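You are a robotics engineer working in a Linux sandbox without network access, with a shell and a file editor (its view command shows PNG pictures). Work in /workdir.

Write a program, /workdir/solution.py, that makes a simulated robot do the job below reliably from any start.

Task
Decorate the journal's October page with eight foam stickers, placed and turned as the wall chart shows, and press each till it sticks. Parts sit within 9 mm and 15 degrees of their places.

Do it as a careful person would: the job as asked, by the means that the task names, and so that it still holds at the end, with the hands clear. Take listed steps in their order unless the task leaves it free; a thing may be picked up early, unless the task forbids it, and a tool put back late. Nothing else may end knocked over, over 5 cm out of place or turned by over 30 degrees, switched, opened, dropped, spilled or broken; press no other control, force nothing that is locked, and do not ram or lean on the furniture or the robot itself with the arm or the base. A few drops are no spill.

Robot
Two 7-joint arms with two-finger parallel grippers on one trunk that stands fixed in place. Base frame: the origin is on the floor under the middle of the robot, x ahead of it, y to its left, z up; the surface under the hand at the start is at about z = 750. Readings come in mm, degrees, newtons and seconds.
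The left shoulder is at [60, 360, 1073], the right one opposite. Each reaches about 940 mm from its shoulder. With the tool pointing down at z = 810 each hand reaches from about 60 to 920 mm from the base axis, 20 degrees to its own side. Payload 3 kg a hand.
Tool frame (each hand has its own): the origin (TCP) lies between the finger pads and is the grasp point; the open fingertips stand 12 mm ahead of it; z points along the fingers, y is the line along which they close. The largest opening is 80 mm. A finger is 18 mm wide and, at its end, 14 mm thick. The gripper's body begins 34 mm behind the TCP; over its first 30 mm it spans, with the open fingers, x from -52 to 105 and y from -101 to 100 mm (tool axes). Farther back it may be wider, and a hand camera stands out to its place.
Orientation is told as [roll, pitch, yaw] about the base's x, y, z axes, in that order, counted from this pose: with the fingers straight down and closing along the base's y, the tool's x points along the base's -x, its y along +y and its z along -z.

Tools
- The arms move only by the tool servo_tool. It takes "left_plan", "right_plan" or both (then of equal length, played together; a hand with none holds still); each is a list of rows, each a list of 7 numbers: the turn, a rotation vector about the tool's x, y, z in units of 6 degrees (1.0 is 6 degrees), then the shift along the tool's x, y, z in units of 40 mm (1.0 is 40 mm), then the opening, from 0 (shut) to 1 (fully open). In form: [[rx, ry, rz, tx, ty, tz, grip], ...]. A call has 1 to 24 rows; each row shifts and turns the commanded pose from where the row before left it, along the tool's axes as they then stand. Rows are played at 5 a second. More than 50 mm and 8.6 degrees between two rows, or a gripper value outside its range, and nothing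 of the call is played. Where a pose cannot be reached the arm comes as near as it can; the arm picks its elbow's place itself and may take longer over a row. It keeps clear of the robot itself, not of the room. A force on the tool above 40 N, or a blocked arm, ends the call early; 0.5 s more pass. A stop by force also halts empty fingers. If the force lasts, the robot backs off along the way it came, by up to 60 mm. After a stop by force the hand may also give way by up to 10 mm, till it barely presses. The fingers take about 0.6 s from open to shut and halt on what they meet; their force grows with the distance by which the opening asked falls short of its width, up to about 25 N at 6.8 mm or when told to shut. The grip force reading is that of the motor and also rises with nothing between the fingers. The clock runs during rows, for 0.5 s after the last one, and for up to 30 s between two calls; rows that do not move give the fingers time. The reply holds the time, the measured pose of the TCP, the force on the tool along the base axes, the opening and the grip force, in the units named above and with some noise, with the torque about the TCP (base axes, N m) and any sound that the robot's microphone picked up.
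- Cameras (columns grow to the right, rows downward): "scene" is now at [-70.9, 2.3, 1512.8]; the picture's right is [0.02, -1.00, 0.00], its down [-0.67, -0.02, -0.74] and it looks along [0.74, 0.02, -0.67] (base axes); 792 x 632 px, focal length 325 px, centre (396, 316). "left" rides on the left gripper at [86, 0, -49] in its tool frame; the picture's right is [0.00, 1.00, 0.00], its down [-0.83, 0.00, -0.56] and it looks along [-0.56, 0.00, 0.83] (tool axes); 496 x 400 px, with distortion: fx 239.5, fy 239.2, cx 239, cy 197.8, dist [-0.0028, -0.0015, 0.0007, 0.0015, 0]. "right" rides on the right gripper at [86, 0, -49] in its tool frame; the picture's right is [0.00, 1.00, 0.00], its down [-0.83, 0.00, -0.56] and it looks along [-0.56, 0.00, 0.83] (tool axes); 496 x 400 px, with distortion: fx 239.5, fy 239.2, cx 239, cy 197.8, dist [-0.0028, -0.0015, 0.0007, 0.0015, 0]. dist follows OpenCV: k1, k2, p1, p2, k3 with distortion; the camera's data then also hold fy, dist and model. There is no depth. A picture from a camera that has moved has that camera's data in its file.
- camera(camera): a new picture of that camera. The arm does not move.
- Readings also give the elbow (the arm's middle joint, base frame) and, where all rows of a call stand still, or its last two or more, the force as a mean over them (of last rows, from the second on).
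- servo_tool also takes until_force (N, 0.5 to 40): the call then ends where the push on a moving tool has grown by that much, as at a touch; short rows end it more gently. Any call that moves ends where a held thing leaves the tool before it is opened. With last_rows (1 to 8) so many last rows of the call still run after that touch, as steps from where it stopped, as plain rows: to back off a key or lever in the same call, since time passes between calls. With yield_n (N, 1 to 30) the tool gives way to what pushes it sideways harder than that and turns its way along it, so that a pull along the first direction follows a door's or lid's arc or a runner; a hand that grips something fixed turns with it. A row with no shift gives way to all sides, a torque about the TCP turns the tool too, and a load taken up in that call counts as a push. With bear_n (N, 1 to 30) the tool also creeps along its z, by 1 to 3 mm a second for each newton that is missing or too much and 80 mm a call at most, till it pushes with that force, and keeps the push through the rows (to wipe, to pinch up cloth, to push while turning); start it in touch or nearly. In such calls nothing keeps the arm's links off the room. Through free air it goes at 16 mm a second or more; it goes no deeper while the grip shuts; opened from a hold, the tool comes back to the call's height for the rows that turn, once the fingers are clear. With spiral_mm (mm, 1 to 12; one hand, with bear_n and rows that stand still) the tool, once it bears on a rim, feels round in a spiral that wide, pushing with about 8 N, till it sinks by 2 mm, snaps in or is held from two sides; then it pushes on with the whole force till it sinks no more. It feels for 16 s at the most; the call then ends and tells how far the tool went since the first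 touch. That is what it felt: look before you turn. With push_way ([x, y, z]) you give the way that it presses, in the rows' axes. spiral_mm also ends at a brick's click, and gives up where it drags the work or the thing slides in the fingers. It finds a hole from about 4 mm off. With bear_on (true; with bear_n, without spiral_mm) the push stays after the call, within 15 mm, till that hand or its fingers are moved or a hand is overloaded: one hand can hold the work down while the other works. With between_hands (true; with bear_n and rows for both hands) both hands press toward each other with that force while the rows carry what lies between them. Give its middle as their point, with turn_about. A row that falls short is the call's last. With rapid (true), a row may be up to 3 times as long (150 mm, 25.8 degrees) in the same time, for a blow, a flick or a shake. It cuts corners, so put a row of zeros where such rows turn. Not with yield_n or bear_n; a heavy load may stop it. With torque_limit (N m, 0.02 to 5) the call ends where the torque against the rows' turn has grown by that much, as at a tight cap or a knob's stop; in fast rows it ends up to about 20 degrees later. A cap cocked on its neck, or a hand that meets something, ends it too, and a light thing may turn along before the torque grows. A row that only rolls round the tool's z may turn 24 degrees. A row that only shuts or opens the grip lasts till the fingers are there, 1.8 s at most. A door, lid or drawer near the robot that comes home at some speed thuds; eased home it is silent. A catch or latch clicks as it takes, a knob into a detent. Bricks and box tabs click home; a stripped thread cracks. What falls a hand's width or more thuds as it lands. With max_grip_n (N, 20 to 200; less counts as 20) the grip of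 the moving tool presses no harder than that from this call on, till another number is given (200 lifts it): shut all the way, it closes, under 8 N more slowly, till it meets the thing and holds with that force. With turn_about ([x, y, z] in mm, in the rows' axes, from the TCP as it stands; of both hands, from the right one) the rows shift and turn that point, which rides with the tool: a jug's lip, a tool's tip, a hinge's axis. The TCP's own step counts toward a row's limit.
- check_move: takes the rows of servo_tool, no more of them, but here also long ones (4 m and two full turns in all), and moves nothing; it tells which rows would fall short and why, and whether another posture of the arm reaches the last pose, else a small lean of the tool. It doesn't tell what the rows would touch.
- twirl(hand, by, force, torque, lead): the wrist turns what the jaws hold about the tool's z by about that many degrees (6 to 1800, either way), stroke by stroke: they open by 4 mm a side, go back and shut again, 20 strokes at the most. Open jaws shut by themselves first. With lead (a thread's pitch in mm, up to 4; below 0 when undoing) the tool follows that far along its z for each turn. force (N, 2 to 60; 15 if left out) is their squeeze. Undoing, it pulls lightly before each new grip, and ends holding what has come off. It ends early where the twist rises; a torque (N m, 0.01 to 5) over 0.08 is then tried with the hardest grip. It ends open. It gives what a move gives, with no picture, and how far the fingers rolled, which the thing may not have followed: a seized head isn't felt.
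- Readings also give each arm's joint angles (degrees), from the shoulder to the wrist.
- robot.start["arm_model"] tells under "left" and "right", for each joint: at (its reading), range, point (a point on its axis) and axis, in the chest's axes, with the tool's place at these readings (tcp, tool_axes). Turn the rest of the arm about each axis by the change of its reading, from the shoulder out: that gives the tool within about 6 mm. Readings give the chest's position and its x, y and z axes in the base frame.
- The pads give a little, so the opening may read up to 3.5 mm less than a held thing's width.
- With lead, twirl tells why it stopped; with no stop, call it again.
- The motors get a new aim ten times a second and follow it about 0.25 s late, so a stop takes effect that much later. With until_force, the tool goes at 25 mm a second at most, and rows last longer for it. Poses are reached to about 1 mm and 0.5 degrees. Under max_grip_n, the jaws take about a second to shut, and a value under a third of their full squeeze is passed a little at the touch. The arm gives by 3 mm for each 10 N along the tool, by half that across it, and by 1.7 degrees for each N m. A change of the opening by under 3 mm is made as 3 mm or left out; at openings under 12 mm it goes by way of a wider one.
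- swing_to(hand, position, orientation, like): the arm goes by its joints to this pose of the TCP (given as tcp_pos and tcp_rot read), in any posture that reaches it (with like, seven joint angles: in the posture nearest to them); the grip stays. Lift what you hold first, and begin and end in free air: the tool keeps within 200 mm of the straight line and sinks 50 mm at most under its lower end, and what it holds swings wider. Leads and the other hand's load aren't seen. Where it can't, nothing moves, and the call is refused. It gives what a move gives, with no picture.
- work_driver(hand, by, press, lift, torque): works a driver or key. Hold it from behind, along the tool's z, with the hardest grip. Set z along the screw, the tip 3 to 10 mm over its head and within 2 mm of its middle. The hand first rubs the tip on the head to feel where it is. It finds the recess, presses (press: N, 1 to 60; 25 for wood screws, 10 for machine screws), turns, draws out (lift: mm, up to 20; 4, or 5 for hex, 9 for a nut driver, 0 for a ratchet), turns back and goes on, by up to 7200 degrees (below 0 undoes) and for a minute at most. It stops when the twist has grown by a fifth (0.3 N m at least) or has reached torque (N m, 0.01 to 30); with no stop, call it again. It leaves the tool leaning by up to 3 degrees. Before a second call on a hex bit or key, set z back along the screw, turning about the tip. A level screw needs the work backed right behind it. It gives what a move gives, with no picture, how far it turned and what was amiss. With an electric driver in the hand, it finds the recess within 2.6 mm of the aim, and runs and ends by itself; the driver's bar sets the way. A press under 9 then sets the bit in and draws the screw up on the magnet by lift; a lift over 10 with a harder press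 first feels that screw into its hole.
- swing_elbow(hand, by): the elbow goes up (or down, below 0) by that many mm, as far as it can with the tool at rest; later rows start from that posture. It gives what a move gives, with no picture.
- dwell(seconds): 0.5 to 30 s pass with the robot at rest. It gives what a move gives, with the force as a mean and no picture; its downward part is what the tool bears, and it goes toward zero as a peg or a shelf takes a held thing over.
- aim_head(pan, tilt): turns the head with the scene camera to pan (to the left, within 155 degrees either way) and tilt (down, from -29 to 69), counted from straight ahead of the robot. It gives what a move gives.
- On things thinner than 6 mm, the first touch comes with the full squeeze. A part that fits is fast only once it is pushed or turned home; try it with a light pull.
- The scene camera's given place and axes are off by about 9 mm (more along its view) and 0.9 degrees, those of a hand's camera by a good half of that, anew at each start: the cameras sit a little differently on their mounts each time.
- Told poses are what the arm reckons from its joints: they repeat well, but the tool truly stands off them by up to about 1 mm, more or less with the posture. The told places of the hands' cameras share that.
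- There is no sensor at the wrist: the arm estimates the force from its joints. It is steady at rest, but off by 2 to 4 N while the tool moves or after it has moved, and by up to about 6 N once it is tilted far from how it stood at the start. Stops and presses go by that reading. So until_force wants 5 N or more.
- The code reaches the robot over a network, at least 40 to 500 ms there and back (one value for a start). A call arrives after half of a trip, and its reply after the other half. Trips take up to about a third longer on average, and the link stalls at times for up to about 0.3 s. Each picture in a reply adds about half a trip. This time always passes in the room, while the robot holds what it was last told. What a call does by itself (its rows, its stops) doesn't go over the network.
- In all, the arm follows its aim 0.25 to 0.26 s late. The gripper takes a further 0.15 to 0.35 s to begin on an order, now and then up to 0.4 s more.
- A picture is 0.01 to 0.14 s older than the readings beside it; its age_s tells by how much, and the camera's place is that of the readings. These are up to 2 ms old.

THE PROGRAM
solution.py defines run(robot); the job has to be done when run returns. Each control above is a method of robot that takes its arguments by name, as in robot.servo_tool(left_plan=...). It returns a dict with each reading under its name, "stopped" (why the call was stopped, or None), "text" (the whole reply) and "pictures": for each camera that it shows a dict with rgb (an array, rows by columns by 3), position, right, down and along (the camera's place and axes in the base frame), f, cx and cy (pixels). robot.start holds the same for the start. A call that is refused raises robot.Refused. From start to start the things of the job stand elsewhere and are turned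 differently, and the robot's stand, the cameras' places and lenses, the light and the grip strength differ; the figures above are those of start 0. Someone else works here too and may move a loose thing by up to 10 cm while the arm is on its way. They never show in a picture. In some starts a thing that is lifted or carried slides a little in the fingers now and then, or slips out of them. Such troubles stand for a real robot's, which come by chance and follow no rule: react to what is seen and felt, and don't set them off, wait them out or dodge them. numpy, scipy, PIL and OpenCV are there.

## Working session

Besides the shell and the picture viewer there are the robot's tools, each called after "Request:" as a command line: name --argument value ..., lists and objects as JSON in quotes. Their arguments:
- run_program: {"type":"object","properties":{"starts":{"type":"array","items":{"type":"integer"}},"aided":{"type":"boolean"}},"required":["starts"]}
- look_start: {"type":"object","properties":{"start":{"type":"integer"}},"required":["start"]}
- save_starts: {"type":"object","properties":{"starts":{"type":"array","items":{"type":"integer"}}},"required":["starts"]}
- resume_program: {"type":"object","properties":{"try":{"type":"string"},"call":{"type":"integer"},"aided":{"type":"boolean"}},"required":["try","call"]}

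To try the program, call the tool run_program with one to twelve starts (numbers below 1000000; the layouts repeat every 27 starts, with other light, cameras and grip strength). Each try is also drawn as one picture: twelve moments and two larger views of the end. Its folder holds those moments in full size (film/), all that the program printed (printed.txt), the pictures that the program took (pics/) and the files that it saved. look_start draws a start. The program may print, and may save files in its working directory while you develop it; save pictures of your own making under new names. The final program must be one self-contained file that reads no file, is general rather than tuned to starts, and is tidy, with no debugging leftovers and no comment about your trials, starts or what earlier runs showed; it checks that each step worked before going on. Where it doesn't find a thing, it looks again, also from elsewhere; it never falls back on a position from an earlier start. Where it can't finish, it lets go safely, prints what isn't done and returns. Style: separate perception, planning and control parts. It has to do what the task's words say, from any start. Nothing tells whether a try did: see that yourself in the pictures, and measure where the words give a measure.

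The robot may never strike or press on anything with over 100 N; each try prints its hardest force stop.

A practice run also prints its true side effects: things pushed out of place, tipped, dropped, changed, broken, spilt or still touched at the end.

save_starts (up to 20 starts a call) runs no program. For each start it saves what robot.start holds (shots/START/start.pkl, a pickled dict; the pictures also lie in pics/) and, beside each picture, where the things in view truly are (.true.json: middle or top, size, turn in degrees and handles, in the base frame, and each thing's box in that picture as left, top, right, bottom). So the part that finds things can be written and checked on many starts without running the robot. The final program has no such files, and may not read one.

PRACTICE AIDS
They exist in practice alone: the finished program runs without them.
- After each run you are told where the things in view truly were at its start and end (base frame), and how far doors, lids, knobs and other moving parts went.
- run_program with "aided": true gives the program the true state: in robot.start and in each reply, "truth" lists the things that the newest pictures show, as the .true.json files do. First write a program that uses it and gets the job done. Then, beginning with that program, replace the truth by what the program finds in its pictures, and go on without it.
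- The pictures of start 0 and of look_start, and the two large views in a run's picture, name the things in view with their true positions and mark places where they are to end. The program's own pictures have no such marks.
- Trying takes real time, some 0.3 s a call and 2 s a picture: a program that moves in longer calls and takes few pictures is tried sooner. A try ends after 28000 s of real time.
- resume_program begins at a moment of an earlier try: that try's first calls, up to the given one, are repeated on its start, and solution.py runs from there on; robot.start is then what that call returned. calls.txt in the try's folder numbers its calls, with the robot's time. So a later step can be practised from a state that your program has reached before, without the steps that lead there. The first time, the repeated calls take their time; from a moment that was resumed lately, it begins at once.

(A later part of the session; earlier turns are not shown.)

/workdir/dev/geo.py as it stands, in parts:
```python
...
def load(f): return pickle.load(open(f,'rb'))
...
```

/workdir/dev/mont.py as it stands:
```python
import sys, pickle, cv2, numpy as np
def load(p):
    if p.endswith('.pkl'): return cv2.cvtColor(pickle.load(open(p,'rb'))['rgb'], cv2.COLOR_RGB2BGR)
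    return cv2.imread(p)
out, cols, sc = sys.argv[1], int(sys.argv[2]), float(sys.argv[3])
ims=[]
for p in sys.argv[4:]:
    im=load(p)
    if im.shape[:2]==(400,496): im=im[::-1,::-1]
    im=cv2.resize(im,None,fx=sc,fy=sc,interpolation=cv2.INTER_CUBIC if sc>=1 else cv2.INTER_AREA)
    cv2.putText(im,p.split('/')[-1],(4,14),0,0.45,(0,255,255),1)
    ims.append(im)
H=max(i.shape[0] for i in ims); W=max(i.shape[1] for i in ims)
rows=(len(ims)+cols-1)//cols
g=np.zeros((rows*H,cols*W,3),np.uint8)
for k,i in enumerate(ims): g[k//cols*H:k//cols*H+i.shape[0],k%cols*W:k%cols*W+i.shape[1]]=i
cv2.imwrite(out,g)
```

```bash
cd /workdir; cat dev/brief.py; for s in 3010 3011; do echo "=== $s"; python3 dev/brief.py runs/033_start$s/log.txt '!! (lay|pick|press|hunt|plan|topple)| hunt [a-z]+( [a-z]+)?$|plan |locate|STOP|topple' | cut -c1-190 | head -75; done
```

```text
import sys,re
# short log: plans, grips, failures
keep=('plan ','grip ','!!','STOP','grip_as_held','locate','last_look','confirm','hunt','press_down','note_rack')
pat=sys.argv[2] if len(sys.argv)>2 else None
t0,t1=(float(sys.argv[3]),float(sys.argv[4])) if len(sys.argv)>4 else (0,1e9)
for l in open(sys.argv[1]):
    t=float(l.split()[0])
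    if not t0<=t<=t1: continue
    l=re.sub(r' +',' ',l.rstrip()); l=re.sub(r' elbow \[.*?\]','',l); l=l.replace('err(hand axes)','err')
    if (pat and re.search(pat,l)) or (not pat and any(k in l for k in keep)): print(l[:200])
=== 3010
 79.0 c49 locate ice cream -> (820.3 -86.9 782.0 -7.0) off [387.67 7.37] TRUE (819.7 -85.8 782.0 -7.0) tilt 0 err [-1.2 0.4] -0
 79.0 c49 plan [[0.84 right <x-2.7 y-3.5 yaw96 t-14 d5.0 o49.8 w46.8 c-0.3>] (532.2 203.3 761.0 0.4)]
 125.8 c71 locate ice cream -> (535.0 203.7 761.0 0.1) off [160.74 0.10] TRUE (534.4 203.5 761.0 0.0) tilt 0 err [-0.5 -0.4] 0
 125.8 c71 plan [[1.18 left <x0.9 y-5.7 yaw240 t0 d0.0 o49.5 w49.5 c0.5>] None]
 147.8 c80 STOP stopped in row 3 (left hand): the held thing left the tool; the comman left pose [ 535.9 197.7 770. -119.6 0. ] F [ 0.4 -0.6 0.1] open 44.2 asked 45.0 sq 2.8 z1288
 173.8 c95 locate ice cream -> (680.5 274.4 761.0 0.6) off [1.80 0.22] TRUE (678.4 272.5 761.0 0.0) tilt 0 err [-2.8 0.7] 1
 177.5 c97 locate donut -> (687.1 -38.0 782.0 3.8) off [262.52 3.50] TRUE (685.0 -38.9 782.0 3.0) tilt 0 err [-1.9 1.3] 1
 177.5 c97 plan [[3.90 left <x-0.4 y-0.2 yaw300 t0 d0.0 o29.2 w29.2 c0.9>] None]
 193.1 c103 STOP stopped in row 3 (left hand): the held thing left the tool; the comman left pose [686.2 -39.1 792.1 -55.7 0. ] F [-0.6 -0.1 0.8] open 20.4 asked 24.7 sq 17.1 z1159
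 225.3 c120 locate donut -> (686.2 226.7 761.0 0.7) off [1.55 0.27] TRUE (684.0 225.2 761.0 0.0) tilt 0 err [-0.2 2.7] 1
 231.1 c122 locate ice lolly -> (746.9 -37.4 782.0 23.5) off [229.95 23.07] TRUE (745.5 -37.9 782.0 23.0) tilt 0 err [-1.3 0.6] 0
 231.1 c122 plan [[0.52 right <x0.3 y-1.9 yaw60 t0 d5.0 o35.5 w32.5 c-0.3>] (542.0 210.8 761.0 -29.6)]
 255.0 c130 STOP stopped in row 4 (right hand): the held thing left the tool; the comma right pose [745.4 -39. 784.6 82.6 -0.3] F [ 1.2 -0.6 1. ] open 23.2 asked 26.5 sq 19.0 z1156
 288.1 c146 locate ice lolly -> (540.8 208.4 761.0 -30.2) off [140.01 30.11] TRUE (540.2 209.2 761.0 -29.0) tilt 0 err [-0.8 0.6] -1
 288.1 c146 plan [[6.50 left <x-1.8 y1.3 yaw300 t-25 d0.0 o27.9 w27.8 c3.4>] None]
 309.9 c154 STOP stopped in row 4 (left hand): the held thing left the tool; the comman left pose [539.6 210.8 772.4 -89.6 -24.9] F [ 0.2 -0.4 1.5] open 23.0 asked 23.3 sq 5.8 z1297
 335.2 c168 locate ice lolly -> (679.3 182.3 761.0 1.1) off [1.35 0.68] TRUE (677.9 181.4 761.0 1.0) tilt 0 err [0. 1.6] 0
 342.7 c171 locate macaron -> (813.4 -32.1 782.0 3.4) off [294.45 2.95] TRUE (811.8 -32.1 782.0 3.0) tilt 0 err [-1.6 0.4] 0
 342.7 c171 plan [[2.99 right <x0.1 y-0.5 yaw72 t-20 d5.0 o45.9 w42.9 c1.4>] (549.9 194.8 761.0 -29.6)]
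 367.6 c180 STOP stopped in row 3 (right hand): the held thing left the tool; the comma right pose [811.2 -32.8 788.1 75.1 -20. ] F [-0.5 0.9 0. ] open 33.3 asked 36.9 sq 17.5 z1105
 404.8 c196 locate macaron -> (548.8 194.4 761.0 -29.8) off [62.92 30.16] TRUE (548.9 193.6 761.0 -30.0) tilt 0 err [-0.1 0.8] 0
 404.8 c196 plan [[0.52 left <x1.2 y1.5 yaw270 t-8 d0.0 o43.1 w43.1 c0.5>] None]
 420.1 c203 STOP stopped in row 3 (left hand): the held thing left the tool; the comman left pose [ 551.1 194.7 771.6 -119.8 -8.1] F [ 0.2 -0.9 1.3] open 34.2 asked 38.6 sq 15.7 z1305
 447.9 c219 locate macaron -> (612.0 180.8 761.0 0.4) off [1.46 0.11] TRUE (610.8 180.0 761.0 0.0) tilt 0 err [-0.8 1.2] 0
 452.0 c221 locate strawberry -> (689.7 -94.5 782.0 3.8) off [393.37 3.49] TRUE (687.5 -94.9 782.0 3.0) tilt 0 err [-1.8 1.2] 1
 452.0 c221 plan [[1.00 left <x0.3 y-2.1 yaw264 t-8 d2.5 o33.9 w31.0 c0.8>] None]
 494.3 c242 locate strawberry -> (574.1 283.7 761.0 1.4) off [2.12 1.08] TRUE (573.5 283.1 761.0 1.0) tilt 0 err [-0.7 0.6] 0
 499.9 c245 locate cupcake -> (692.1 -149.3 782.0 -16.6) off [457.59 16.89] TRUE (690.2 -149.7 782.0 -17.0) tilt 0 err [-2. 0.4] 0
 499.9 c245 plan [[-0.35 right <x0.7 y0.2 yaw108 t0 d5.0 o34.2 w31.2 c-1.0>] (542.2 202.9 761.0 0.3)]
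 525.2 c254 STOP stopped in row 3 (right hand): the held thing left the tool; the comma right pose [ 690.9 -149. 785.7 90.6 -0.2] F [-0.5 -0.8 -0.1] open 21.8 asked 25.2 sq 19.4 z1245
 557.9 c270 locate cupcake -> (541.9 203.0 761.0 -1.5) off [74.83 1.42] TRUE (540.8 203.0 761.0 0.0) tilt 0 err [-0.9 -0.6] -2
 557.9 c270 plan [[2.38 left <x1.2 y-1.2 yaw288 t8 d0.0 o31.2 w31.2 c0.4>] None]
 578.7 c278 STOP stopped in row 3 (left hand): the held thing left the tool; the comman left pose [543.4 202.7 771.2 -71.9 8.3] F [ 0.2 -0.6 -0.6] open 26.3 asked 26.7 sq 3.2 z1309
 601.9 c293 locate cupcake -> (527.0 278.0 761.0 0.8) off [0.38 0.49] TRUE (526.8 276.9 761.0 1.0) tilt 0 err [-0.9 0.6] -0
 607.4 c295 locate cheesecake -> (750.1 -90.8 782.0 3.5) off [393.82 3.17] TRUE (748.6 -90.4 782.0 3.0) tilt 0 err [-1.3 0.9] 0
 607.4 c295 plan [[4.20 right <x-2.2 y4.0 yaw132 t0 d0.0 o21.4 w21.4 c0.4>] None]
 632.7 c303 STOP stopped in row 4 (right hand): the held thing left the tool; the comma right pose [746.3 -86.9 790.8 135. -0.1] F [-1. -1.3 -0.1] open 14.3 asked 16.9 sq 23.9 z1186
 661.5 c319 locate cheesecake -> (523.2 233.2 761.0 0.9) off [2.82 0.97] TRUE (521.6 232.6 761.0 2.0) tilt 0 err [-1.4 -1. ] -1
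 665.7 c321 hunt chocolate cake
 676.2 c330 locate chocolate cake -> (752.4 -148.8 782.0 23.0) off [398.70 23.12] TRUE (751.1 -148.3 782.0 23.0) tilt 0 err [-1.4 0.1] 0
 680.8 c333 locate chocolate cake -> (752.6 -148.5 782.0 22.7) off [398.59 22.77] TRUE (751.1 -148.3 782.0 23.0) tilt 0 err [-1.5 -0.2] -0
 684.1 c336 locate chocolate cake -> (752.6 -149.0 782.0 22.7) off [399.05 22.84] TRUE (751.1 -148.3 782.0 23.0) tilt 0 err [-1.7 0.3] -0
 684.1 c336 plan [[60.17 right <x1.5 y1.1 yaw0 t0 d0.0 o30.1 w30.1 c0.7>] None]
 700.4 c343 STOP stopped in row 2 (right hand): the held thing left the tool; the comma right pose [ 751.8 -146.8 790.4 23. 0.1] F [ 0.5 -0.9 -1. ] open 23.8 asked 25.6 sq 0.2 z1190
 704.8 c345 !! pick Failure the fingers didn't get hold of it
 713.5 c350 hunt chocolate cake
 979.8 c547 !! hunt Impasse it wasn't found
 979.8 c547 !! locate Impasse it wasn't found
1113.9 c630 locate ice cream -> (681.1 275.1 761.0 0.6) off [1.73 0.11] TRUE (679.4 272.5 761.0 0.0) tilt 0 err [-2.1 2.3] 1
1115.8 c632 locate donut -> (687.2 226.7 761.0 1.3) off [1.61 0.85] TRUE (685.0 225.2 761.0 0.0) tilt 0 err [-1. 2.5] 1
1117.6 c634 locate ice lolly -> (680.5 182.4 761.0 1.2) off [1.49 0.70] TRUE (678.9 181.4 761.0 1.0) tilt 0 err [-0.5 1.8] 0
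1119.4 c636 locate macaron -> (613.1 180.7 761.0 0.1) off [1.38 0.34] TRUE (611.8 180.0 761.0 0.0) tilt 0 err [-0.4 1.5] 0
1121.2 c638 locate strawberry -> (574.8 283.9 761.0 1.3) off [2.21 0.79] TRUE (574.5 282.1 761.0 1.0) tilt 0 err [-1.7 0.7] 0
1123.0 c640 locate cupcake -> (528.0 277.8 761.0 1.2) off [0.43 0.70] TRUE (527.8 276.9 761.0 1.0) tilt 0 err [-0.7 0.4] 0
1124.8 c642 hunt cheesecake
1131.9 c651 locate cheesecake -> (523.6 233.0 761.0 2.1) off [2.88 1.57] TRUE (522.6 232.6 761.0 2.0) tilt 0 err [-0. 1.1] 0
1137.4 c653 hunt chocolate cake
1147.9 c662 locate chocolate cake -> (767.5 -146.0 764.0 -6.0) off [404.75 6.48] TRUE (767.5 -145.2 772.0 -2.0) tilt 52 err [-0.4 0.7] -4
1151.8 c665 locate chocolate cake -> (767.8 -146.2 764.0 -6.1) off [405.09 6.55] TRUE (767.5 -145.2 772.0 -2.0) tilt 52 err [-0.7 0.7] -4
1154.9 c668 locate chocolate cake -> (767.8 -146.1 764.0 -6.2) off [404.97 6.67] TRUE (767.5 -145.2 772.0 -2.0) tilt 52 err [-0.6 0.6] -4
1154.9 c668 plan [[47.05 right <x2.9 y0.9 yaw12 t0 d0.0 o30.2 w30.1 c3.7>] None]
1185.8 c677 STOP stopped in row 3 (right hand): the held thing left the tool; the comma right pose [ 771. -144.7 772.1 5.8 -0.1] F [ 0.6 -0.5 0. ] open 22.1 asked 25.6 sq 18.6 z1151
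1221.2 c694 locate chocolate cake -> (524.6 182.0 761.0 -0.7) off [6.39 1.20] TRUE (523.5 182.8 761.0 -1.0) tilt 0 err [ 1. -0.8] 0
1221.2 c694 plan [[0.42 left <x-1.4 y-2.8 yaw258 t0 d0.0 o24.5 w24.5 c0.4>] None]
1235.9 c700 STOP stopped in row 4 (left hand): the held thing left the tool; the comman left pose [ 523.4 179.7 769.7 -103.7 0. ] F [ 0.7 -1. 0.7] open 19.9 asked 20.0 sq 29.8 z1311
1261.8 c715 locate chocolate cake -> (532.0 181.3 761.0 2.9) off [2.34 2.32] TRUE (529.6 181.7 761.0 2.0) tilt 0 err [-0. 2.4] 1
1404.4 c805 locate ice cream -> (682.7 275.7 761.0 0.8) off [1.77 0.00] TRUE (681.4 273.5 761.0 1.0) tilt 0 err [-1.7 1.8] -0
1406.2 c807 locate donut -> (689.3 227.1 761.0 0.7) off [1.55 0.18] TRUE (687.0 225.1 761.0 1.0) tilt 0 err [-1.3 2.7] -0
1408.3 c809 locate ice lolly -> (682.8 183.0 761.0 1.5) off [1.43 0.67] TRUE (680.9 181.4 761.0 1.0) tilt 0 err [-1. 2.2] 0
1410.1 c811 locate macaron -> (615.2 181.1 761.0 0.5) off [1.28 0.30] TRUE (613.8 179.9 761.0 1.0) tilt 0 err [-0.7 1.6] -1
1411.9 c813 locate strawberry -> (576.4 283.5 761.0 1.5) off [2.12 0.73] TRUE (575.5 282.1 761.0 1.0) tilt 0 err [-1.1 1.2] 1
1413.8 c815 locate cupcake -> (529.8 277.2 761.0 1.4) off [0.37 0.63] TRUE (528.8 275.9 761.0 2.0) tilt 0 err [-1. 1.3] -1
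1415.6 c817 hunt cheesecake
1422.8 c826 locate cheesecake -> (525.8 232.5 761.0 2.5) off [2.90 1.74] TRUE (524.6 231.6 761.0 3.0) tilt 0 err [-0.5 1.4] -0
1425.0 c828 locate chocolate cake -> (533.0 181.0 761.0 3.2) off [2.18 2.39] TRUE (530.6 180.7 761.0 2.0) tilt 0 err [0.4 2.3] 1
=== 3011
 86.0 c46 locate ice cream -> (854.3 16.6 782.0 -8.7) off [395.16 8.63] TRUE (853.9 16.0 782.0 -9.0) tilt 0 err [-0.6 -0.5] 0
 86.0 c46 plan [[16.84 left <x9.7 y-0.3 yaw192 t40 d2.5 o46.6 w43.0 c9.0>] (539.0 292.9 761.0 29.9)]
 102.0 c52 STOP stopped in row 3 (left hand): the held thing left the tool; the comman left pose [ 863.7 14.2 791.4 -176.6 40.1] F [-3.3 1.9 2.3] open 32.0 asked 37.0 sq 16.1 z1048
 105.9 c54 STOP stopped in row 3 (left hand): the held thing left the tool; the comman left pose [ 863.3 13.7 798.3 -176.6 40.1] F [-2.9 1.5 0.4] open 31.8 asked 37.0 sq 15.0 z1054
 107.9 c55 !! lay Failure it slipped out of the fingers
 117.3 c60 hunt ice cream
 131.7 c69 locate ice cream -> (853.5 16.2 782.0 -10.7) off [395.14 10.62] TRUE (852.9 15.9 782.0 -11.0) tilt 0 err [-0.6 -0.3] 0
 131.7 c69 plan [[21.87 left <x1.6 y0.2 yaw180 t32 d0.0 o42.4 w40.6 c4.0>] (539.0 292.9 761.0 59.9)]
 180.6 c84 !! pick Failure the fingers didn't get hold of it
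 190.3 c89 hunt ice cream
 205.5 c98 locate ice cream -> (879.8 17.4 766.4 -13.3 lean 5 37) off [406.47 13.24] TRUE (879.0 16.7 768.0 -14.0) tilt 38 err [-0.7 -0.8] 1
 212.2 c101 locate donut -> (721.4 67.6 782.0 1.0) off [257.25 1.09] TRUE (720.4 67.1 782.0 1.0) tilt 0 err [-0.9 -0.6] -0
 212.2 c101 plan [[2.76 left <x0.4 y-1.7 yaw72 t0 d5.0 o35.8 w32.8 c1.6>] (539.0 308.9 761.0 -0.1)]
 237.3 c108 STOP stopped in row 3 (left hand): the held thing left the tool; the comman left pose [721. 65. 785.5 73.9 -0.1] F [-0.2 0.3 1.2] open 22.8 asked 26.8 sq 19.4 z1193
 274.2 c125 locate donut -> (540.7 308.1 761.0 -2.2) off [145.73 2.19] TRUE (540.4 309.1 761.0 -2.0) tilt 0 err [-0.9 -0.6] -0
 274.2 c125 plan [[0.32 left <x-0.5 y-0.2 yaw294 t0 d0.0 o28.8 w28.8 c0.2>] None]
 294.2 c132 STOP stopped in row 3 (left hand): the held thing left the tool; the comman left pose [539.4 308.9 770.1 -67.9 0. ] F [1.8 2. 0.6] open 19.8 asked 24.3 sq 16.9 z1313
 324.6 c147 locate donut -> (686.2 324.1 761.0 3.4) off [1.56 3.30] TRUE (687.4 323.1 761.0 4.0) tilt 0 err [-1.5 -0.7] -1
 330.7 c149 locate ice lolly -> (780.8 67.2 782.0 21.2) off [238.50 21.11] TRUE (781.4 66.1 782.0 21.0) tilt 0 err [-0.5 -1.1] 0
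 330.7 c149 plan [[-0.26 left <x0.5 y-2.0 yaw240 t0 d5.0 o35.4 w32.4 c-0.6>] (540.0 310.7 761.0 0.1)]
 347.2 c155 STOP stopped in row 4 (left hand): the held thing left the tool; the comman left pose [782.1 64.2 785.6 -98.7 -0.1] F [1.1 0.9 2. ] open 22.8 asked 26.4 sq 21.0 z1107
 385.4 c172 locate ice lolly -> (540.0 310.9 761.0 1.6) off [139.59 1.63] TRUE (540.8 310.5 761.0 1.0) tilt 0 err [ 0. -0.9] 1
 385.4 c172 plan [[7.16 left <x-2.0 y1.3 yaw294 t-25 d0.0 o28.7 w28.2 c4.0>] None]
 401.0 c178 STOP stopped in row 4 (left hand): the held thing left the tool; the comman left pose [538.6 312.1 772.2 -65.5 -24.7] F [ 3.1 -0.9 1.1] open 19.5 asked 23.7 sq 18.9 z1285
 404.8 c180 STOP stopped in row 1 (left hand): the held thing left the tool; the comman left pose [538.8 311.6 776.2 -65.5 -24.7] F [-0.4 0.9 0.8] open 19.5 asked 23.7 sq 18.5 z1287
 406.7 c181 !! lay Failure it slipped out of the fingers
 417.3 c186 hunt ice lolly
 428.0 c195 locate ice lolly -> (540.9 309.3 761.0 -3.3) off [137.59 3.33] TRUE (541.7 308.6 761.0 -3.0) tilt 0 err [-0.9 -0.4] -0
 428.0 c195 plan [[7.34 left <x-2.0 y1.3 yaw294 t-25 d0.0 o28.7 w28.2 c4.0>] None]
 444.0 c201 STOP stopped in row 3 (left hand): the held thing left the tool; the comman left pose [539.3 310.2 772.1 -69.4 -25. ] F [ 1.6 -0.8 1.7] open 23.0 asked 23.7 sq 5.9 z1281
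 473.7 c215 locate ice lolly -> (677.0 279.8 761.0 -3.4) off [1.85 3.45] TRUE (677.7 279.6 761.0 -3.0) tilt 0 err [-0.5 -0.5] -0
 480.1 c217 locate macaron -> (848.4 70.3 782.0 1.2) off [318.96 1.15] TRUE (848.5 68.9 782.0 1.0) tilt 0 err [-0.8 -1.1] 0
 480.1 c217 plan [[5.64 left <x-10.9 y0.0 yaw180 t20 d2.5 o26.6 w22.6 c3.6>] (540.1 294.7 761.0 60.0)]
 532.9 c239 locate macaron -> (540.9 296.0 761.0 59.7) off [70.74 59.66] TRUE (541.3 294.7 761.0 60.0) tilt 0 err [-0.9 -1. ] -0
 532.9 c239 plan [[0.55 left <x-1.5 y0.0 yaw0 t-8 d0.0 o23.6 w23.6 c0.1>] None]
 553.7 c246 STOP stopped in row 3 (left hand): the held thing left the tool; the comman left pose [540.2 293.3 771.1 59.9 -7.9] F [0.3 1. 0.6] open 16.0 asked 19.1 sq 25.5 z1323
 561.9 c250 !! lay Failure it slipped out of the fingers
 572.7 c255 hunt macaron
 584.0 c264 locate macaron -> (542.4 293.6 761.0 59.7) off [69.13 59.70] TRUE (542.3 293.7 761.0 60.0) tilt 0 err [-0. -0.1] -0
 584.0 c264 plan [[1.15 left <x-1.5 y0.0 yaw0 t-8 d0.0 o23.6 w23.6 c0.1>] None]
 599.7 c270 STOP stopped in row 3 (left hand): the held thing left the tool; the comman left pose [542.2 293.5 773.7 59.8 -7.9] F [-0.6 2.4 3.5] open 19.0 asked 19.1 sq 0.6 z1324
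 604.0 c272 !! lay Failure it slipped out of the fingers
 614.8 c277 hunt macaron
 625.9 c286 locate macaron -> (542.1 294.5 761.0 60.1) off [69.32 60.16] TRUE (542.3 294.7 761.0 60.0) tilt 0 err [-0.3 0. ] 0
 625.9 c286 plan [[1.19 left <x1.5 y1.5 yaw270 t-8 d0.0 o43.6 w43.6 c0.6>] None]
 642.1 c292 STOP stopped in row 2 (left hand): the held thing left the tool; the comman left pose [541.5 297.5 770.8 -29.7 -7.8] F [-0.5 0.6 1.8] open 38.5 asked 39.1 sq 4.8 z1318
 672.7 c307 locate macaron -> (609.8 282.4 761.0 0.1) off [0.13 0.15] TRUE (610.5 281.0 761.0 0.0) tilt 0 err [-1.5 -0.7] 0
 677.8 c309 locate strawberry -> (722.3 11.9 782.0 1.4) off [399.10 1.43] TRUE (722.7 11.2 782.0 1.0) tilt 0 err [-0.6 -0.5] 0
 677.8 c309 plan [[0.01 left <x0.1 y-3.0 yaw264 t0 d5.0 o34.2 w31.1 c-0.0>] None]
 694.2 c315 STOP stopped in row 3 (left hand): the held thing left the tool; the comman left pose [722.6 8. 786.3 -94.8 -0.1] F [-0.2 0.5 -0.3] open 21.0 asked 25.1 sq 18.6 z1144
 701.5 c318 STOP stopped in row 10 (left hand): the held thing left the tool; the comma left pose [535.2 7.5 812.5 -95. -0.3] F [0.3 1.6 0.3] open 21.0 asked 25.1 sq 18.3 z1272
 707.1 c319 !! lay Failure it slipped out of the fingers
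 717.5 c324 hunt strawberry
 766.1 c360 locate strawberry -> (529.8 17.1 754.0 -44.2) off [367.75 44.17] TRUE (530.9 16.4 758.0 -46.0) tilt 22 err [-0.9 -1. ] 2
 766.1 c360 plan [[1.82 left <x0.2 y-1.6 yaw84 t8 d0.0 o31.2 w31.1 c1.4>] None]
 777.0 c363 !! pick Failure it wasn't where it had been seen
 787.0 c368 hunt strawberry
1082.2 c526 !! hunt Impasse it wasn't found
1082.2 c526 !! locate Impasse it wasn't found
1089.7 c529 locate cupcake -> (722.6 -45.8 782.0 -18.3) off [467.48 18.24] TRUE (723.3 -43.7 782.0 -19.0) tilt 0 err [-1.8 1.2] 1
1089.7 c529 plan [[-0.06 left <x0.6 y0.2 yaw288 t0 d5.0 o34.2 w31.2 c-0.9>] None]
1115.8 c537 STOP stopped in row 4 (left hand): the held thing left the tool; the comman left pose [723.8 -44.2 785.8 -90.3 -0.1] F [0.7 1.2 0.7] open 21.5 asked 25.2 sq 21.2 z1102
1117.3 c538 STOP stopped in row 5 (left hand): the held thing left the tool; the comman left pose [723.8 -44.1 785.7 -90.2 -0.1] F [0.8 0.9 0.8] open 24.8 asked 25.2 sq 0.1 z1102
1154.7 c555 locate cupcake -> (526.0 377.9 761.0 0.2) off [0.47 0.24] TRUE (526.9 376.0 761.0 0.0) tilt 0 err [-2.1 -0.4] 0
1162.7 c558 locate cheesecake -> (783.7 13.5 782.0 1.1) off [412.05 1.14] TRUE (783.5 12.5 782.0 1.0) tilt 0 err [-0.9 -0.6] 0
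1162.7 c558 plan [[5.11 left <x-3.2 y5.1 yaw312 t-8 d0.0 o21.5 w21.5 c0.7>] None]
1181.4 c564 STOP stopped in row 5 (left hand): the held thing left the tool; the comman left pose [781.2 17.9 792.1 -48.1 -8.2] F [ 0. 0.6 -0.3] open 14.0 asked 17.0 sq 25.9 z1101
1199.6 c571 !! pick Failure the fingers didn't get hold of it
1214.7 c578 hunt cheesecake
1228.8 c587 locate cheesecake -> (785.3 13.1 782.0 0.8) off [413.42 0.84] TRUE (784.5 12.5 782.0 1.0) tilt 0 err [-1. 0.1] -0
1228.8 c587 plan [[7.00 left <x-3.1 y5.1 yaw300 t-8 d0.0 o22.1 w22.1 c3.0>] None]
1246.2 c593 STOP stopped in row 1 (left hand): the force on the tool passed its limit a left pose [782.4 17.6 794.2 -59.2 -8.4] F [-0.5 0.6 0.3] open 15.0 asked 17.6 sq 0.2 z1099
1252.7 c596 !! lay Failure it slipped out of the fingers
1264.0 c601 hunt cheesecake
1278.0 c610 locate cheesecake -> (786.7 8.2 782.0 -22.4) off [418.07 22.43] TRUE (786.7 7.2 782.0 -22.0) tilt 0 err [-0.8 -0.7] -0Exception ignored on flushing sys.stdout:
BrokenPipeError: [Errno 32] Broken pipe
```

```bash
cd /workdir && python3 dev/brief.py runs/033_start3011/log.txt '!! (lay|pick|press|hunt|plan|topple)| hunt [a-z]+( [a-z]+)?$|plan |locate|topple|confirm|let_go_mov' 760 800 | cut -c1-170;  python3 dev/brief.py runs/033_start3011/log.txt '!! (lay|pick|press|hunt|plan|topple)| hunt [a-z]+( [a-z]+)?$|plan |locate|topple|let_go_mov| grip ' 1278 1800 | cut -c1-170 | head -50; cat parts/p7*
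```

```text
 766.1 c360 confirm tint (529.2 16.3 754.0 -45.8) -> (529.8 17.1 754.0 -44.2)
 766.1 c360 locate strawberry -> (529.8 17.1 754.0 -44.2) off [367.75 44.17] TRUE (530.9 16.4 758.0 -46.0) tilt 22 err [-0.9 -1. ] 2
 766.1 c360 plan [[1.82 left <x0.2 y-1.6 yaw84 t8 d0.0 o31.2 w31.1 c1.4>] None]
 777.0 c363 !! pick Failure it wasn't where it had been seen
 787.0 c368 hunt strawberry
 797.8 c377 confirm relief (529.7 15.8 754.0 -44.9) -> None
1278.0 c610 locate cheesecake -> (786.7 8.2 782.0 -22.4) off [418.07 22.43] TRUE (786.7 7.2 782.0 -22.0) tilt 0 err [-0.8 -0.7] -0
1278.0 c610 plan [[7.18 left <x0.7 y-0.6 yaw228 t8 d0.0 o33.9 w33.9 c1.6>] None]
1298.8 c618 grip 33.88 4.50 -> False left pose [ 787.2 6.8 793.2 -154. 8.2] F [0.7 0.8 2. ] open 26.5 asked 26.2 sq 0.2 z1075
1298.8 c618 !! pick Failure the fingers didn't get hold of it
1308.5 c623 hunt cheesecake
1322.3 c632 locate cheesecake -> (795.6 4.9 764.2 -24.4 lean -11 -51) off [426.29 24.41] TRUE (794.6 5.3 773.0 -16.0) tilt 66 err [-0.7 0.8] -8
1322.3 c632 !! transfer Impasse no grip on it is within reach and clear of other things
1328.0 c635 locate chocolate cake -> (784.9 -44.3 782.0 21.4) off [416.52 21.38] TRUE (784.2 -45.3 782.0 21.0) tilt 0 err [-1. -0.5] 0
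1328.0 c635 plan [[3.41 right <x-1.7 y-4.1 yaw72 t-8 d5.0 o27.8 w24.8 c-0.1>] None]
1367.7 c648 grip 24.80 6.00 -> True right pose [783.6 -51.1 787.2 93.7 -7.9] F [-0.4 0.4 -1.6] open 22.2 asked 22.0 sq 2.8 z1110
1405.5 c663 locate chocolate cake -> (527.9 283.9 761.0 1.1) off [1.44 1.22] TRUE (528.7 284.8 761.0 1.0) tilt 0 err [-0.8 -0.9] 0
1416.5 c666 locate ice cream -> (884.7 18.2 762.9 -15.5 lean 0 19) off [408.61 15.42] TRUE (883.1 17.7 761.0 -15.0) tilt 17 err [-1.6 -0.5] -0
1416.5 c666 !! transfer Impasse no grip on it is within reach and clear of other things
1424.2 c670 hunt strawberry
1434.2 c679 locate strawberry -> (531.0 17.9 759.7 -45.9 lean -26 6) off [365.30 45.85] TRUE (530.9 16.4 758.0 -46.0) tilt 22 err [-0.5 -1.5] 0
1434.2 c679 plan [[2.72 left <x0.4 y0.6 yaw330 t0 d0.0 o27.4 w24.8 c0.5>] (540.0 325.8 761.0 -30.1)]
1462.2 c689 grip 24.75 4.50 -> False left pose [531.7 18. 770.4 -76. 0. ] F [-0.6 -0.1 -0. ] open 17.2 asked 17.1 sq 0.0 z1244
1462.2 c689 !! pick Failure the fingers didn't get hold of it
1473.1 c694 hunt strawberry
1482.9 c703 locate strawberry -> (531.6 24.2 754.0 -38.1) off [358.95 38.05] TRUE (532.9 23.3 754.0 -38.0) tilt 0 err [-1.1 -1. ] -0
1482.9 c703 plan [[0.52 left <x1.4 y0.6 yaw30 t0 d0.0 o25.7 w25.7 c0.5>] (563.9 293.8 761.0 -60.1)]
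1503.4 c711 !! pick Failure a finger came down on something
1513.4 c716 hunt strawberry
1524.8 c726 locate strawberry -> (531.1 23.5 754.0 -37.8) off [359.74 37.71] TRUE (532.9 23.3 754.0 -38.0) tilt 0 err [-1.7 -0.1] 0
1524.8 c726 plan [[0.48 left <x0.0 y-0.2 yaw0 t0 d0.0 o25.1 w25.0 c0.5>] (540.0 325.8 761.0 29.9)]
1545.1 c734 !! pick Failure a finger came down on something
1555.4 c739 hunt strawberry
1565.3 c748 locate strawberry -> (531.2 24.0 754.0 -37.9) off [359.25 37.86] TRUE (532.9 23.3 754.0 -38.0) tilt 0 err [-1.7 -0.5] 0
1565.3 c748 plan [[0.46 left <x0.2 y0.6 yaw342 t0 d0.0 o24.8 w24.8 c0.5>] (540.0 325.8 761.0 -135.1)]
1585.7 c756 !! pick Failure a finger came down on something
1595.8 c761 hunt strawberry
1605.6 c770 locate strawberry -> (531.2 23.9 754.0 -38.2) off [359.33 38.10] TRUE (532.9 23.3 754.0 -38.0) tilt 0 err [-1.4 -1. ] -0
1605.6 c770 plan [[4.33 left <x0.1 y-3.0 yaw264 t0 d0.0 o31.2 w31.1 c1.3>] None]
1627.1 c778 !! pick Failure a finger came down on something
1637.3 c783 hunt strawberry
1647.2 c792 locate strawberry -> (532.3 24.3 754.0 -37.6) off [358.75 37.50] TRUE (532.9 23.3 754.0 -38.0) tilt 0 err [-0.4 -1.1] 0
1654.6 c796 locate cheesecake -> (795.5 5.4 763.2 -23.3 lean -11 -50) off [424.67 23.28] TRUE (794.6 5.3 773.0 -16.0) tilt 66 err [-0.8 0.3] -7
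1654.6 c796 !! transfer Impasse no grip on it is within reach and clear of other things
1660.0 c799 locate ice cream -> (884.6 18.2 762.9 -15.5 lean -0 19) off [408.58 15.45] TRUE (883.1 17.7 761.0 -15.0) tilt 17 err [-1.6 -0.5] -1
1660.0 c799 !! transfer Impasse no grip on it is within reach and clear of other things
1666.3 c802 locate strawberry -> (532.7 24.0 754.0 -38.1) off [359.02 37.99] TRUE (532.9 23.3 754.0 -38.0) tilt 0 err [ 0.1 -0.7] -0
1666.3 c802 plan [[4.67 left <x0.2 y0.0 yaw276 t0 d0.0 o30.9 w30.9 c3.8>] None]
1689.4 c810 grip 30.87 4.50 -> True left pose [ 532.9 22.8 762.6 -121.5 0.2] F [-0.7 1.3 1.3] open 25.5 asked 26.4 sq 4.7 z1235
1718.9 c824 locate strawberry -> (573.7 382.3 761.0 0.3) off [0.01 0.28] TRUE (574.7 381.2 761.0 0.0) tilt 0 err [-1.3 -0.8] 0
1726.8 c827 locate cheesecake -> (796.5 5.8 763.1 -27.5 lean -7 -68) off [425.97 27.49] TRUE (794.6 5.3 773.0 -16.0) tilt 66 err [-1.8 0.7] -11
1726.8 c827 plan [[66.75 left <x6.0 y1.0 yaw204 t20 d0.0 o39.4 w31.4 c18.4>] (532.3 335.4 761.0 90.0)]
1747.8 c833 grip 31.39 4.50 -> True left pose [ 803.3 3.9 774.7 -183.5 20. ] F [0.1 1.6 2.5] open 28.0 asked 26.9 sq 4.8 z1080
1781.7 c848 locate cheesecake -> (534.2 329.5 761.0 91.1) off [11.09 90.99] TRUE (535.5 327.5 761.0 91.0) tilt 0 err [-2.3 -0.3] 0
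1781.7 c848 plan [[2.48 left <x-2.2 y4.0 yaw312 t0 d0.0 o21.5 w21.5 c0.4>] None]


# ---------------------------------------------------------------------------------------------
# Control
# ---------------------------------------------------------------------------------------------

ROWS_PER_CALL = 24
ROW_MM, ROW_DEGREES = 40.0, 6.0         # the units of a row
UPRIGHT = np.diag([-1.0, 1.0, -1.0])    # tool axes at zero roll, pitch and yaw
DOWN = np.array([0.0, 0.0, -1.0])
STROKE_PACE = 36.0
LEAST_GRIP_STEP = 3.2
GENTLEST_GRIP = 20.0
FOAM_SQUEEZE = (1.8, 12.0)              # least and most that a well gripped sticker answers with
MOST_STIFFNESS = 3.2                    # N per mm, of the arm on foam


class Arm:
    """One arm with its gripper and camera."""

    def __init__(self, robot, hand):
        self.robot, self.hand = robot, hand
        self.mount = np.zeros(4)
        self.biases = [np.zeros(3)]     # of the TCP's readings, against the camera's told places
        self.touches = []               # how far above their reckoned heights surfaces were met
        self.trail = []                 # the poses at which the last moves ended
        self.pose = np.zeros(5)
        self.note(robot.start)
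        self.asked_opening = min(self.opening, FULL_OPENING)

    def note(self, reply):
        def reading(name):
            return reply[f"{self.hand}_{name}"]

        turn = Rotation.from_euler("xyz", reading("tcp_rot"), degrees=True)
        self.axes = turn.as_matrix() @ UPRIGHT
        yaw = self.pose[3] + wrapped(bearing(self.axes[:2, 1]) - 90.0 - self.pose[3])
        tilt = np.degrees(np.arctan2(self.axes[2, 0], -self.axes[2, 2]))
        self.tcp_reading = np.array(reading("tcp_pos"))
        self.pose = np.r_[self.tcp_reading - np.median(self.biases[-5:], 0), yaw, tilt]
        self.joints, self.elbow = np.array(reading("joint angles")), np.array(reading("elbow"))
        self.opening, self.squeeze = reading("grip_width"), reading("grasp_force")
        self.force = np.array(reply.get(f"{self.hand}_mean force", reading("wrist_force")))

    def play(self, steps, **options):
        """Play rows of [turn, shift] with the opening asked; returns why they stopped, or None."""
        for first in range(0, len(steps), ROWS_PER_CALL):
            rows = [[*map(float, step), self.asked_opening / FULL_OPENING]
                    for step in steps[first:first + ROWS_PER_CALL]]
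            try:
                reply = self.robot.servo_tool(**{f"{self.hand}_plan": rows}, **options)
            except self.robot.Refused as refusal:
                raise Failure(f"the {self.hand} arm refused a move: {refusal}") from refusal
            self.note(reply)
            self.trail.append(self.pose)
            if reply["stopped"]:
                return reply["stopped"]
        return None

    def steps_through(self, poses):
        points = np.r_[[self.pose[:3]], poses[:, :3]]
        axes = np.r_[[self.axes], tool_axes(poses)]
        back = axes[:-1].transpose(0, 2, 1)
        turns = Rotation.from_matrix(back @ axes[1:]).as_rotvec(degrees=True)
        shifts = (back @ np.diff(points, axis=0)[..., None])[..., 0]
        return np.c_[turns / ROW_DEGREES, shifts / ROW_MM]

    def follow(self, waypoints, pace=40.0):
        """Go through poses in free air, at so many mm a row, and come to rest at the last."""
        ahead = subdivided([self.pose, *waypoints], pace, 7.0)
        goal, carrying, false_alarms = ahead[-1:], self.holding, 0
        while len(ahead):
            leg = ahead[:ROWS_PER_CALL - 2]
            stop = self.play(np.r_[self.steps_through(leg), np.zeros((2, 6))])
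            if not stop:
                ahead = ahead[len(leg):]
                continue
            # Foam that gives in the grip may lose touch with a pad for a moment.
            false_alarms += 1
            if "left the tool" not in stop or self.holding != carrying or false_alarms > 5:
                raise Failure(f"the {self.hand} arm was stopped: {stop}")
            nearest = np.linalg.norm((leg - self.pose) * [1, 1, 1, 5, 5], axis=1).argmin()
            ahead = np.r_[subdivided([self.pose, leg[nearest]], pace, 7.0), ahead[nearest + 1:]]
        if 1.2 < np.linalg.norm(self.pose - goal) < 8.0:
            self.play(np.r_[self.steps_through(goal), np.zeros((2, 6))])
        if np.linalg.norm(self.pose - goal) > 3.0:
            raise OutOfReach(f"the {self.hand} arm falls short of a pose")

    @property
    def wound_up(self):
        """Whether the upper arm has rolled over, which leaves its joints little room."""
        return abs(self.joints[2]) > 100.0

    def swing_home(self):
        """From near the parked pose, go to it in the posture that leaves the joints most room."""
        try:
            self.note(self.robot.swing_to(
                hand=self.hand, position=PARKED[self.hand][:3].tolist(),
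                orientation=[0.0, 0.0, 0.0], like=PARKED_JOINTS))
        except self.robot.Refused as refusal:
            raise OutOfReach(f"the {self.hand} arm refused to swing: {refusal}") from refusal

    def raise_elbow(self):
        """Bring the elbow above the shoulder, so that the forearm comes down steeply."""
        if self.elbow[2] < SHOULDER[self.hand][2] + 100.0:
            try:
                self.note(self.robot.swing_elbow(hand=self.hand, by=300.0))
            except self.robot.Refused as refusal:
                raise OutOfReach(f"the {self.hand} elbow refused to rise: {refusal}") from refusal
        if self.elbow[2] < SHOULDER[self.hand][2]:
            raise OutOfReach(f"the {self.hand} elbow stays low")

    def shift(self, by, pace, rest=2, **options):
        """Shift the arm's aim, also against a load; returns why it stopped, or None."""
        count = max(1, int(np.ceil(np.linalg.norm(by) / pace)))
        step = np.r_[np.zeros(3), self.axes.T @ by / count / ROW_MM]
        return self.play(np.r_[[step] * count, np.zeros((rest, 6))], **options)

    def set_opening(self, opening):
        """Move the fingers, and wait till they and the foam between them have settled."""
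        opening = float(np.clip(opening, 0.0, FULL_OPENING))
        if opening == self.asked_opening:
            return
        self.asked_opening = opening
        for _ in range(5):
            stop = self.play(np.zeros((7, 6)), max_grip_n=GENTLEST_GRIP)
            if not stop and (self.opening < 10.0 or self.squeeze < FOAM_SQUEEZE[1]):
                break

    @property
    def holding(self):
        return self.squeeze > 0.9 and self.opening > 10.0

    def grip(self, width, squash):
        """Close on foam of about this width; returns whether it feels like that."""
        self.set_opening(width - squash)
        if self.squeeze < FOAM_SQUEEZE[0]:
            self.set_opening(self.asked_opening - LEAST_GRIP_STEP)
        elif self.squeeze > FOAM_SQUEEZE[1]:    # the fingers overshot and stay there
            self.set_opening(self.asked_opening + LEAST_GRIP_STEP)
        return self.holding and self.squeeze < FOAM_SQUEEZE[1]

    def let_go_moving(self, goal, opening):
        """Open the fingers during a steady stroke to a pose."""
        self.asked_opening = float(min(opening, FULL_OPENING))
        stop = self.shift(goal[:3] - self.pose[:3], STROKE_PACE)
        if stop:
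            raise Failure(f"the {self.hand} arm was stopped: {stop}")

    def feel_down(self, pose, above, beyond=0.0):
        """Lower the hand from so far above a pose to so far beyond it; returns if it touched."""
        self.follow([raised(pose, above + 8.0), raised(pose, above)], pace=12.0)
        for _ in range(3):
            way = DOWN * (self.pose[2] - pose[2] + beyond)
            if not self.shift(way, 1.0, rest=0, until_force=6.0):
                return False
            if self.pose[2] < pose[2] + self.touch_height + 1.0:
                break
        return True

    @property
    def touch_height(self):
        """How far above a surface's reckoned height the fingertips meet it."""
        return float(np.median(self.touches)) if self.touches else 1.0

    def set_down(self, pose, above=4.0):
        """Bring the fingertips onto the surface that a pose has them on, or else to the pose."""
        if not self.feel_down(pose, above, 4.5):
            self.follow([raised(pose, self.touch_height + 0.5)], pace=2.0)
        elif abs(self.pose[2] - pose[2]) < 2.5:
            self.touches.append(self.pose[2] - pose[2])

    def press_down(self, top, force, seconds):
        """Press straight down at a pose that just touches; returns the force that was kept up."""
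        self.follow([raised(top, 12.0)])
        self.follow([raised(top, 2.5)], pace=4.0)
        unloaded, start = self.force[2], self.pose[2]
        step, depth = 2.5, 0.0
        while step > 0.3 and depth < 16.0:
            if self.shift(DOWN * step, 0.8):
                raise Failure("the press was stopped")
            depth += step
            step = min(force - (self.force[2] - unloaded), 0.7 * force) / MOST_STIFFNESS
        if self.play(np.zeros((round(5 * seconds), 6))):
            raise Failure("the press was stopped")
        kept = self.force[2] - unloaded
        self.shift(-DOWN * depth, 0.8, rest=0)
        self.follow([np.r_[self.pose[:2], start + 15.0, self.pose[3:]]], pace=8.0)
        return kept

    def look(self, frames=1):
        """A view from the hand's camera; several frames give one with less grain."""
        shots = [self.robot.camera(camera=self.hand)["pictures"][self.hand] for _ in range(frames)]
        picture = {**shots[-1], "rgb": np.mean([shot["rgb"] for shot in shots], 0)}
        view = View(picture, self.opening, self.mount)
        self.biases.append(self.tcp_reading - view.tcp)
        self.pose[:3] = view.tcp
        return view
```

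```bash
cd /workdir && cat > dev/track.py <<'E'
# list the camera poses of a clean run: file, time, tcp guess
import sys,glob,os,json,numpy as np
d=sys.argv[1]; t0,t1=map(float,sys.argv[2:4])
L=[l.split() for l in open(d+'/calls.txt')]
cam=[l for l in L if l[-1]=='camera']
pics=sorted((f for f in glob.glob(d+'/pics/*.png') if '/000_' not in f),key=lambda f:int(os.path.basename(f).split('_')[0]))
last=None; out=[]
for l,f in zip(cam,pics):
    t=float(l[1]); j=json.load(open(f[:-3]+'json'))
    p=np.array(j['position']); a=np.array(j['along']); r=np.array(j['right']); dn=np.array(j['down'])
    z=0.827*a-0.562*dn; x=np.cross(r,z); tcp=p-86*x+49.2*z
    if last is not None and np.linalg.norm(tcp-last)<1: continue
    last=tcp
    if t0<=t<=t1: out.append('%s@%.0f(%d,%d,%d|%d,%d)'%(os.path.basename(f)[:-4].replace('_left','L').replace('_right','R'),t,*tcp,np.degrees(np.arctan2(r[1],r[0]))-90,np.degrees(np.arctan2(x[2],-z[2]))))
print(' '.join(out))
E
python3 dev/track.py runs/032_start3010 330 900; grep -c swing_elbow runs/032_start3010/calls.txt
```

```text
206L@344(540,212,831|-92,-25) 213L@356(611,220,822|-60,-25) 224L@375(620,206,923|-58,15) 229L@384(761,-46,921|-164,24) 234R@401(814,-32,848|75,-20) 242R@419(613,251,819|72,-14) 254L@443(632,228,923|0,14) 258L@451(542,197,818|-91,-7) 268L@469(605,203,924|-91,14) 270L@471(542,172,942|-91,14) 273L@474(522,160,868|-120,15) 277L@476(488,181,868|-120,15) 281L@482(543,194,818|-97,-8) 289L@495(606,201,816|-89,-8) 291L@497(613,182,785|-89,-8) 301L@513(605,202,923|-88,15) 304L@518(668,-117,928|-134,14) 307L@526(690,-96,834|-92,-7) 319L@548(472,103,900|-94,15) 321L@550(472,109,943|-94,15) 324L@553(473,60,860|-94,15) 328L@555(513,57,861|-94,15) 332L@562(477,98,818|-56,0) 341L@581(616,195,812|-74,0) 343L@584(574,278,784|-89,0) 353L@600(623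,208,923|-51,14) 356L@607(576,281,818|-97,0) 367L@626(602,203,923|-97,14) 369L@628(574,257,942|-97,15) 372L@631(572,254,861|-97,15) 375L@633(612,249,861|-97,14) 380L@645(577,290,818|89,19) 389L@664(559,209,818|-155,19) 391L@667(551,205,786|-125,20) 400L@682(583,196,919|-125,19) 405L@692(557,201,818|-190,0) 410L@700(580,236,922|-190,14) 412L@702(529,204,942|-190,14) 415L@705(517,188,869|-160,14) 418L@707(531,150,869|-160,15) 422L@712(663,-159,928|-160,14) 425L@721(693,-147,841|-89,-13) 434L@738(614,207,819|-71,-14) 436L@741(527,277,785|-71,-13) 445L@756(612,203,924|-75,14) 447L@761(701,-117,920|-151,24) 454R@780(748,-86,825|-224,0) 461R@796(567,243,808|-197,4) 463R@799(522,235,784|-227,0) 473R@814(578,237,923|-196,15) 475R@818(708,-65,924|-196,15) 477R@820(715,-68,942|-196,15) 480R@826(717,-138,886|-196,15) 483R@828(705,-176,886|-196,15) 488R@836(579,237,923|-196,15) 491R@844(551,202,818|-242,0) 499R@857(608,250,820|84,-15) 501R@860(556,194,783|83,0) 510R@878(578,238,923|-198,15) 515L@893(558,193,817|-29,8)
0
```

```bash
cd /workdir/runs/032_start3010/pics && python3 /workdir/dev/mont.py /workdir/view/a1.png 4 0.8 332_left.png 343_left.png 353_left.png 356_left.png 372_left.png 380_left.png 391_left.png 400_left.png 405_left.png 415_left.png 491_right.png 501_right.png; cd /workdir; python3 dev/track.py runs/032_start3010 890 1500 | cut -c1-2500
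```

```text
515L@893(558,193,817|-29,8) 526L@913(631,216,923|-27,15) 528L@915(580,183,942|-27,15) 531L@917(561,187,868|-27,15) 534L@919(579,222,868|-27,15) 538L@927(529,203,818|-93,0) 545L@940(640,216,812|-23,0) 547L@943(558,194,784|6,0) 557L@958(635,231,923|2,15) 561L@970(560,192,817|-150,8) 568L@982(570,209,808|-149,4) 570L@985(560,192,785|-149,8) 580L@1001(583,215,923|-149,14) 583L@1008(560,192,818|-174,0) 590L@1020(572,224,812|-173,0) 592L@1022(559,193,783|-173,0) 601L@1037(580,227,923|-177,14) 603L@1039(536,190,943|-177,15) 606L@1042(524,180,867|-162,15) 609L@1044(536,141,867|-162,15) 613L@1049(696,-150,921|-177,25) 617L@1054(554,211,916|-162,25) 622L@1068(560,191,818|30,-8) 629L@1081(623,257,815|60,-5) 631L@1085(560,191,785|30,-7) 640L@1101(631,243,922|31,15) 645L@1115(559,194,817|-174,-8) 652L@1126(576,226,816|-173,-8) 654L@1128(561,193,785|-173,-7) 663L@1144(579,227,923|-175,14) 665L@1146(537,189,943|-175,14) 668L@1149(523,180,868|-161,14) 671L@1150(536,141,868|-160,15) 676L@1162(558,194,818|-8,0) 687L@1181(635,223,923|-9,14) 689L@1183(582,189,943|-9,15) 692L@1186(597,187,868|-9,15) 695L@1188(604,226,868|-9,15) 700L@1200(562,193,817|-169,-8) 707L@1215(608,200,816|-86,-8) 709L@1217(559,196,785|-101,-8) 719L@1233(600,202,922|-105,14) 723L@1240(699,-163,921|-165,24) 729R@1258(754,-146,824|-6,0) 737R@1276(626,197,811|-59,0) 739R@1278(532,183,783|-29,0) 748R@1294(637,182,915|-55,25) 750R@1296(573,145,935|-40,25) 754R@1300(558,156,868|-40,15) 757R@1302(585,187,868|-40,15) 762L@1313(679,274,817|-17,0) 774L@1336(707,226,817|-56,0) 784L@1352(677,204,831|-64,-24) 795L@1369(610,181,818|-78,0) 804L@1384(525,277,817|-78,0) 813L@1398(523,235,818|-79,0) 823L@1414(530,181,817|-78,0) 835L@1433(610,203,923|-79,14) 837L@1435(613,202,923|-79,14) 841L@1438(613,202,922|-79,15) 843L@1440(613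,201,923|-79,15) 848L@1444(613,200,922|-79,15) 850L@1446(613,201,923|-79,15) 856L@1455(523,239,817|-121,0) 866L@1474(590,208,923|-129,15) 868L@1476(509,218,943|-129,15) 871L@1480(488,140,861|-129,15) 874L@1482(519,115,861|-129,14) 877L@1484(491,144,868|-129,15) 880L@1486(522,119,868|-129,15) 883L@1489(698,-108,936|-144,24) 886L@1498(769,-119,876|-203,24) 889L@1500(785,-83,876|-203,25)
```

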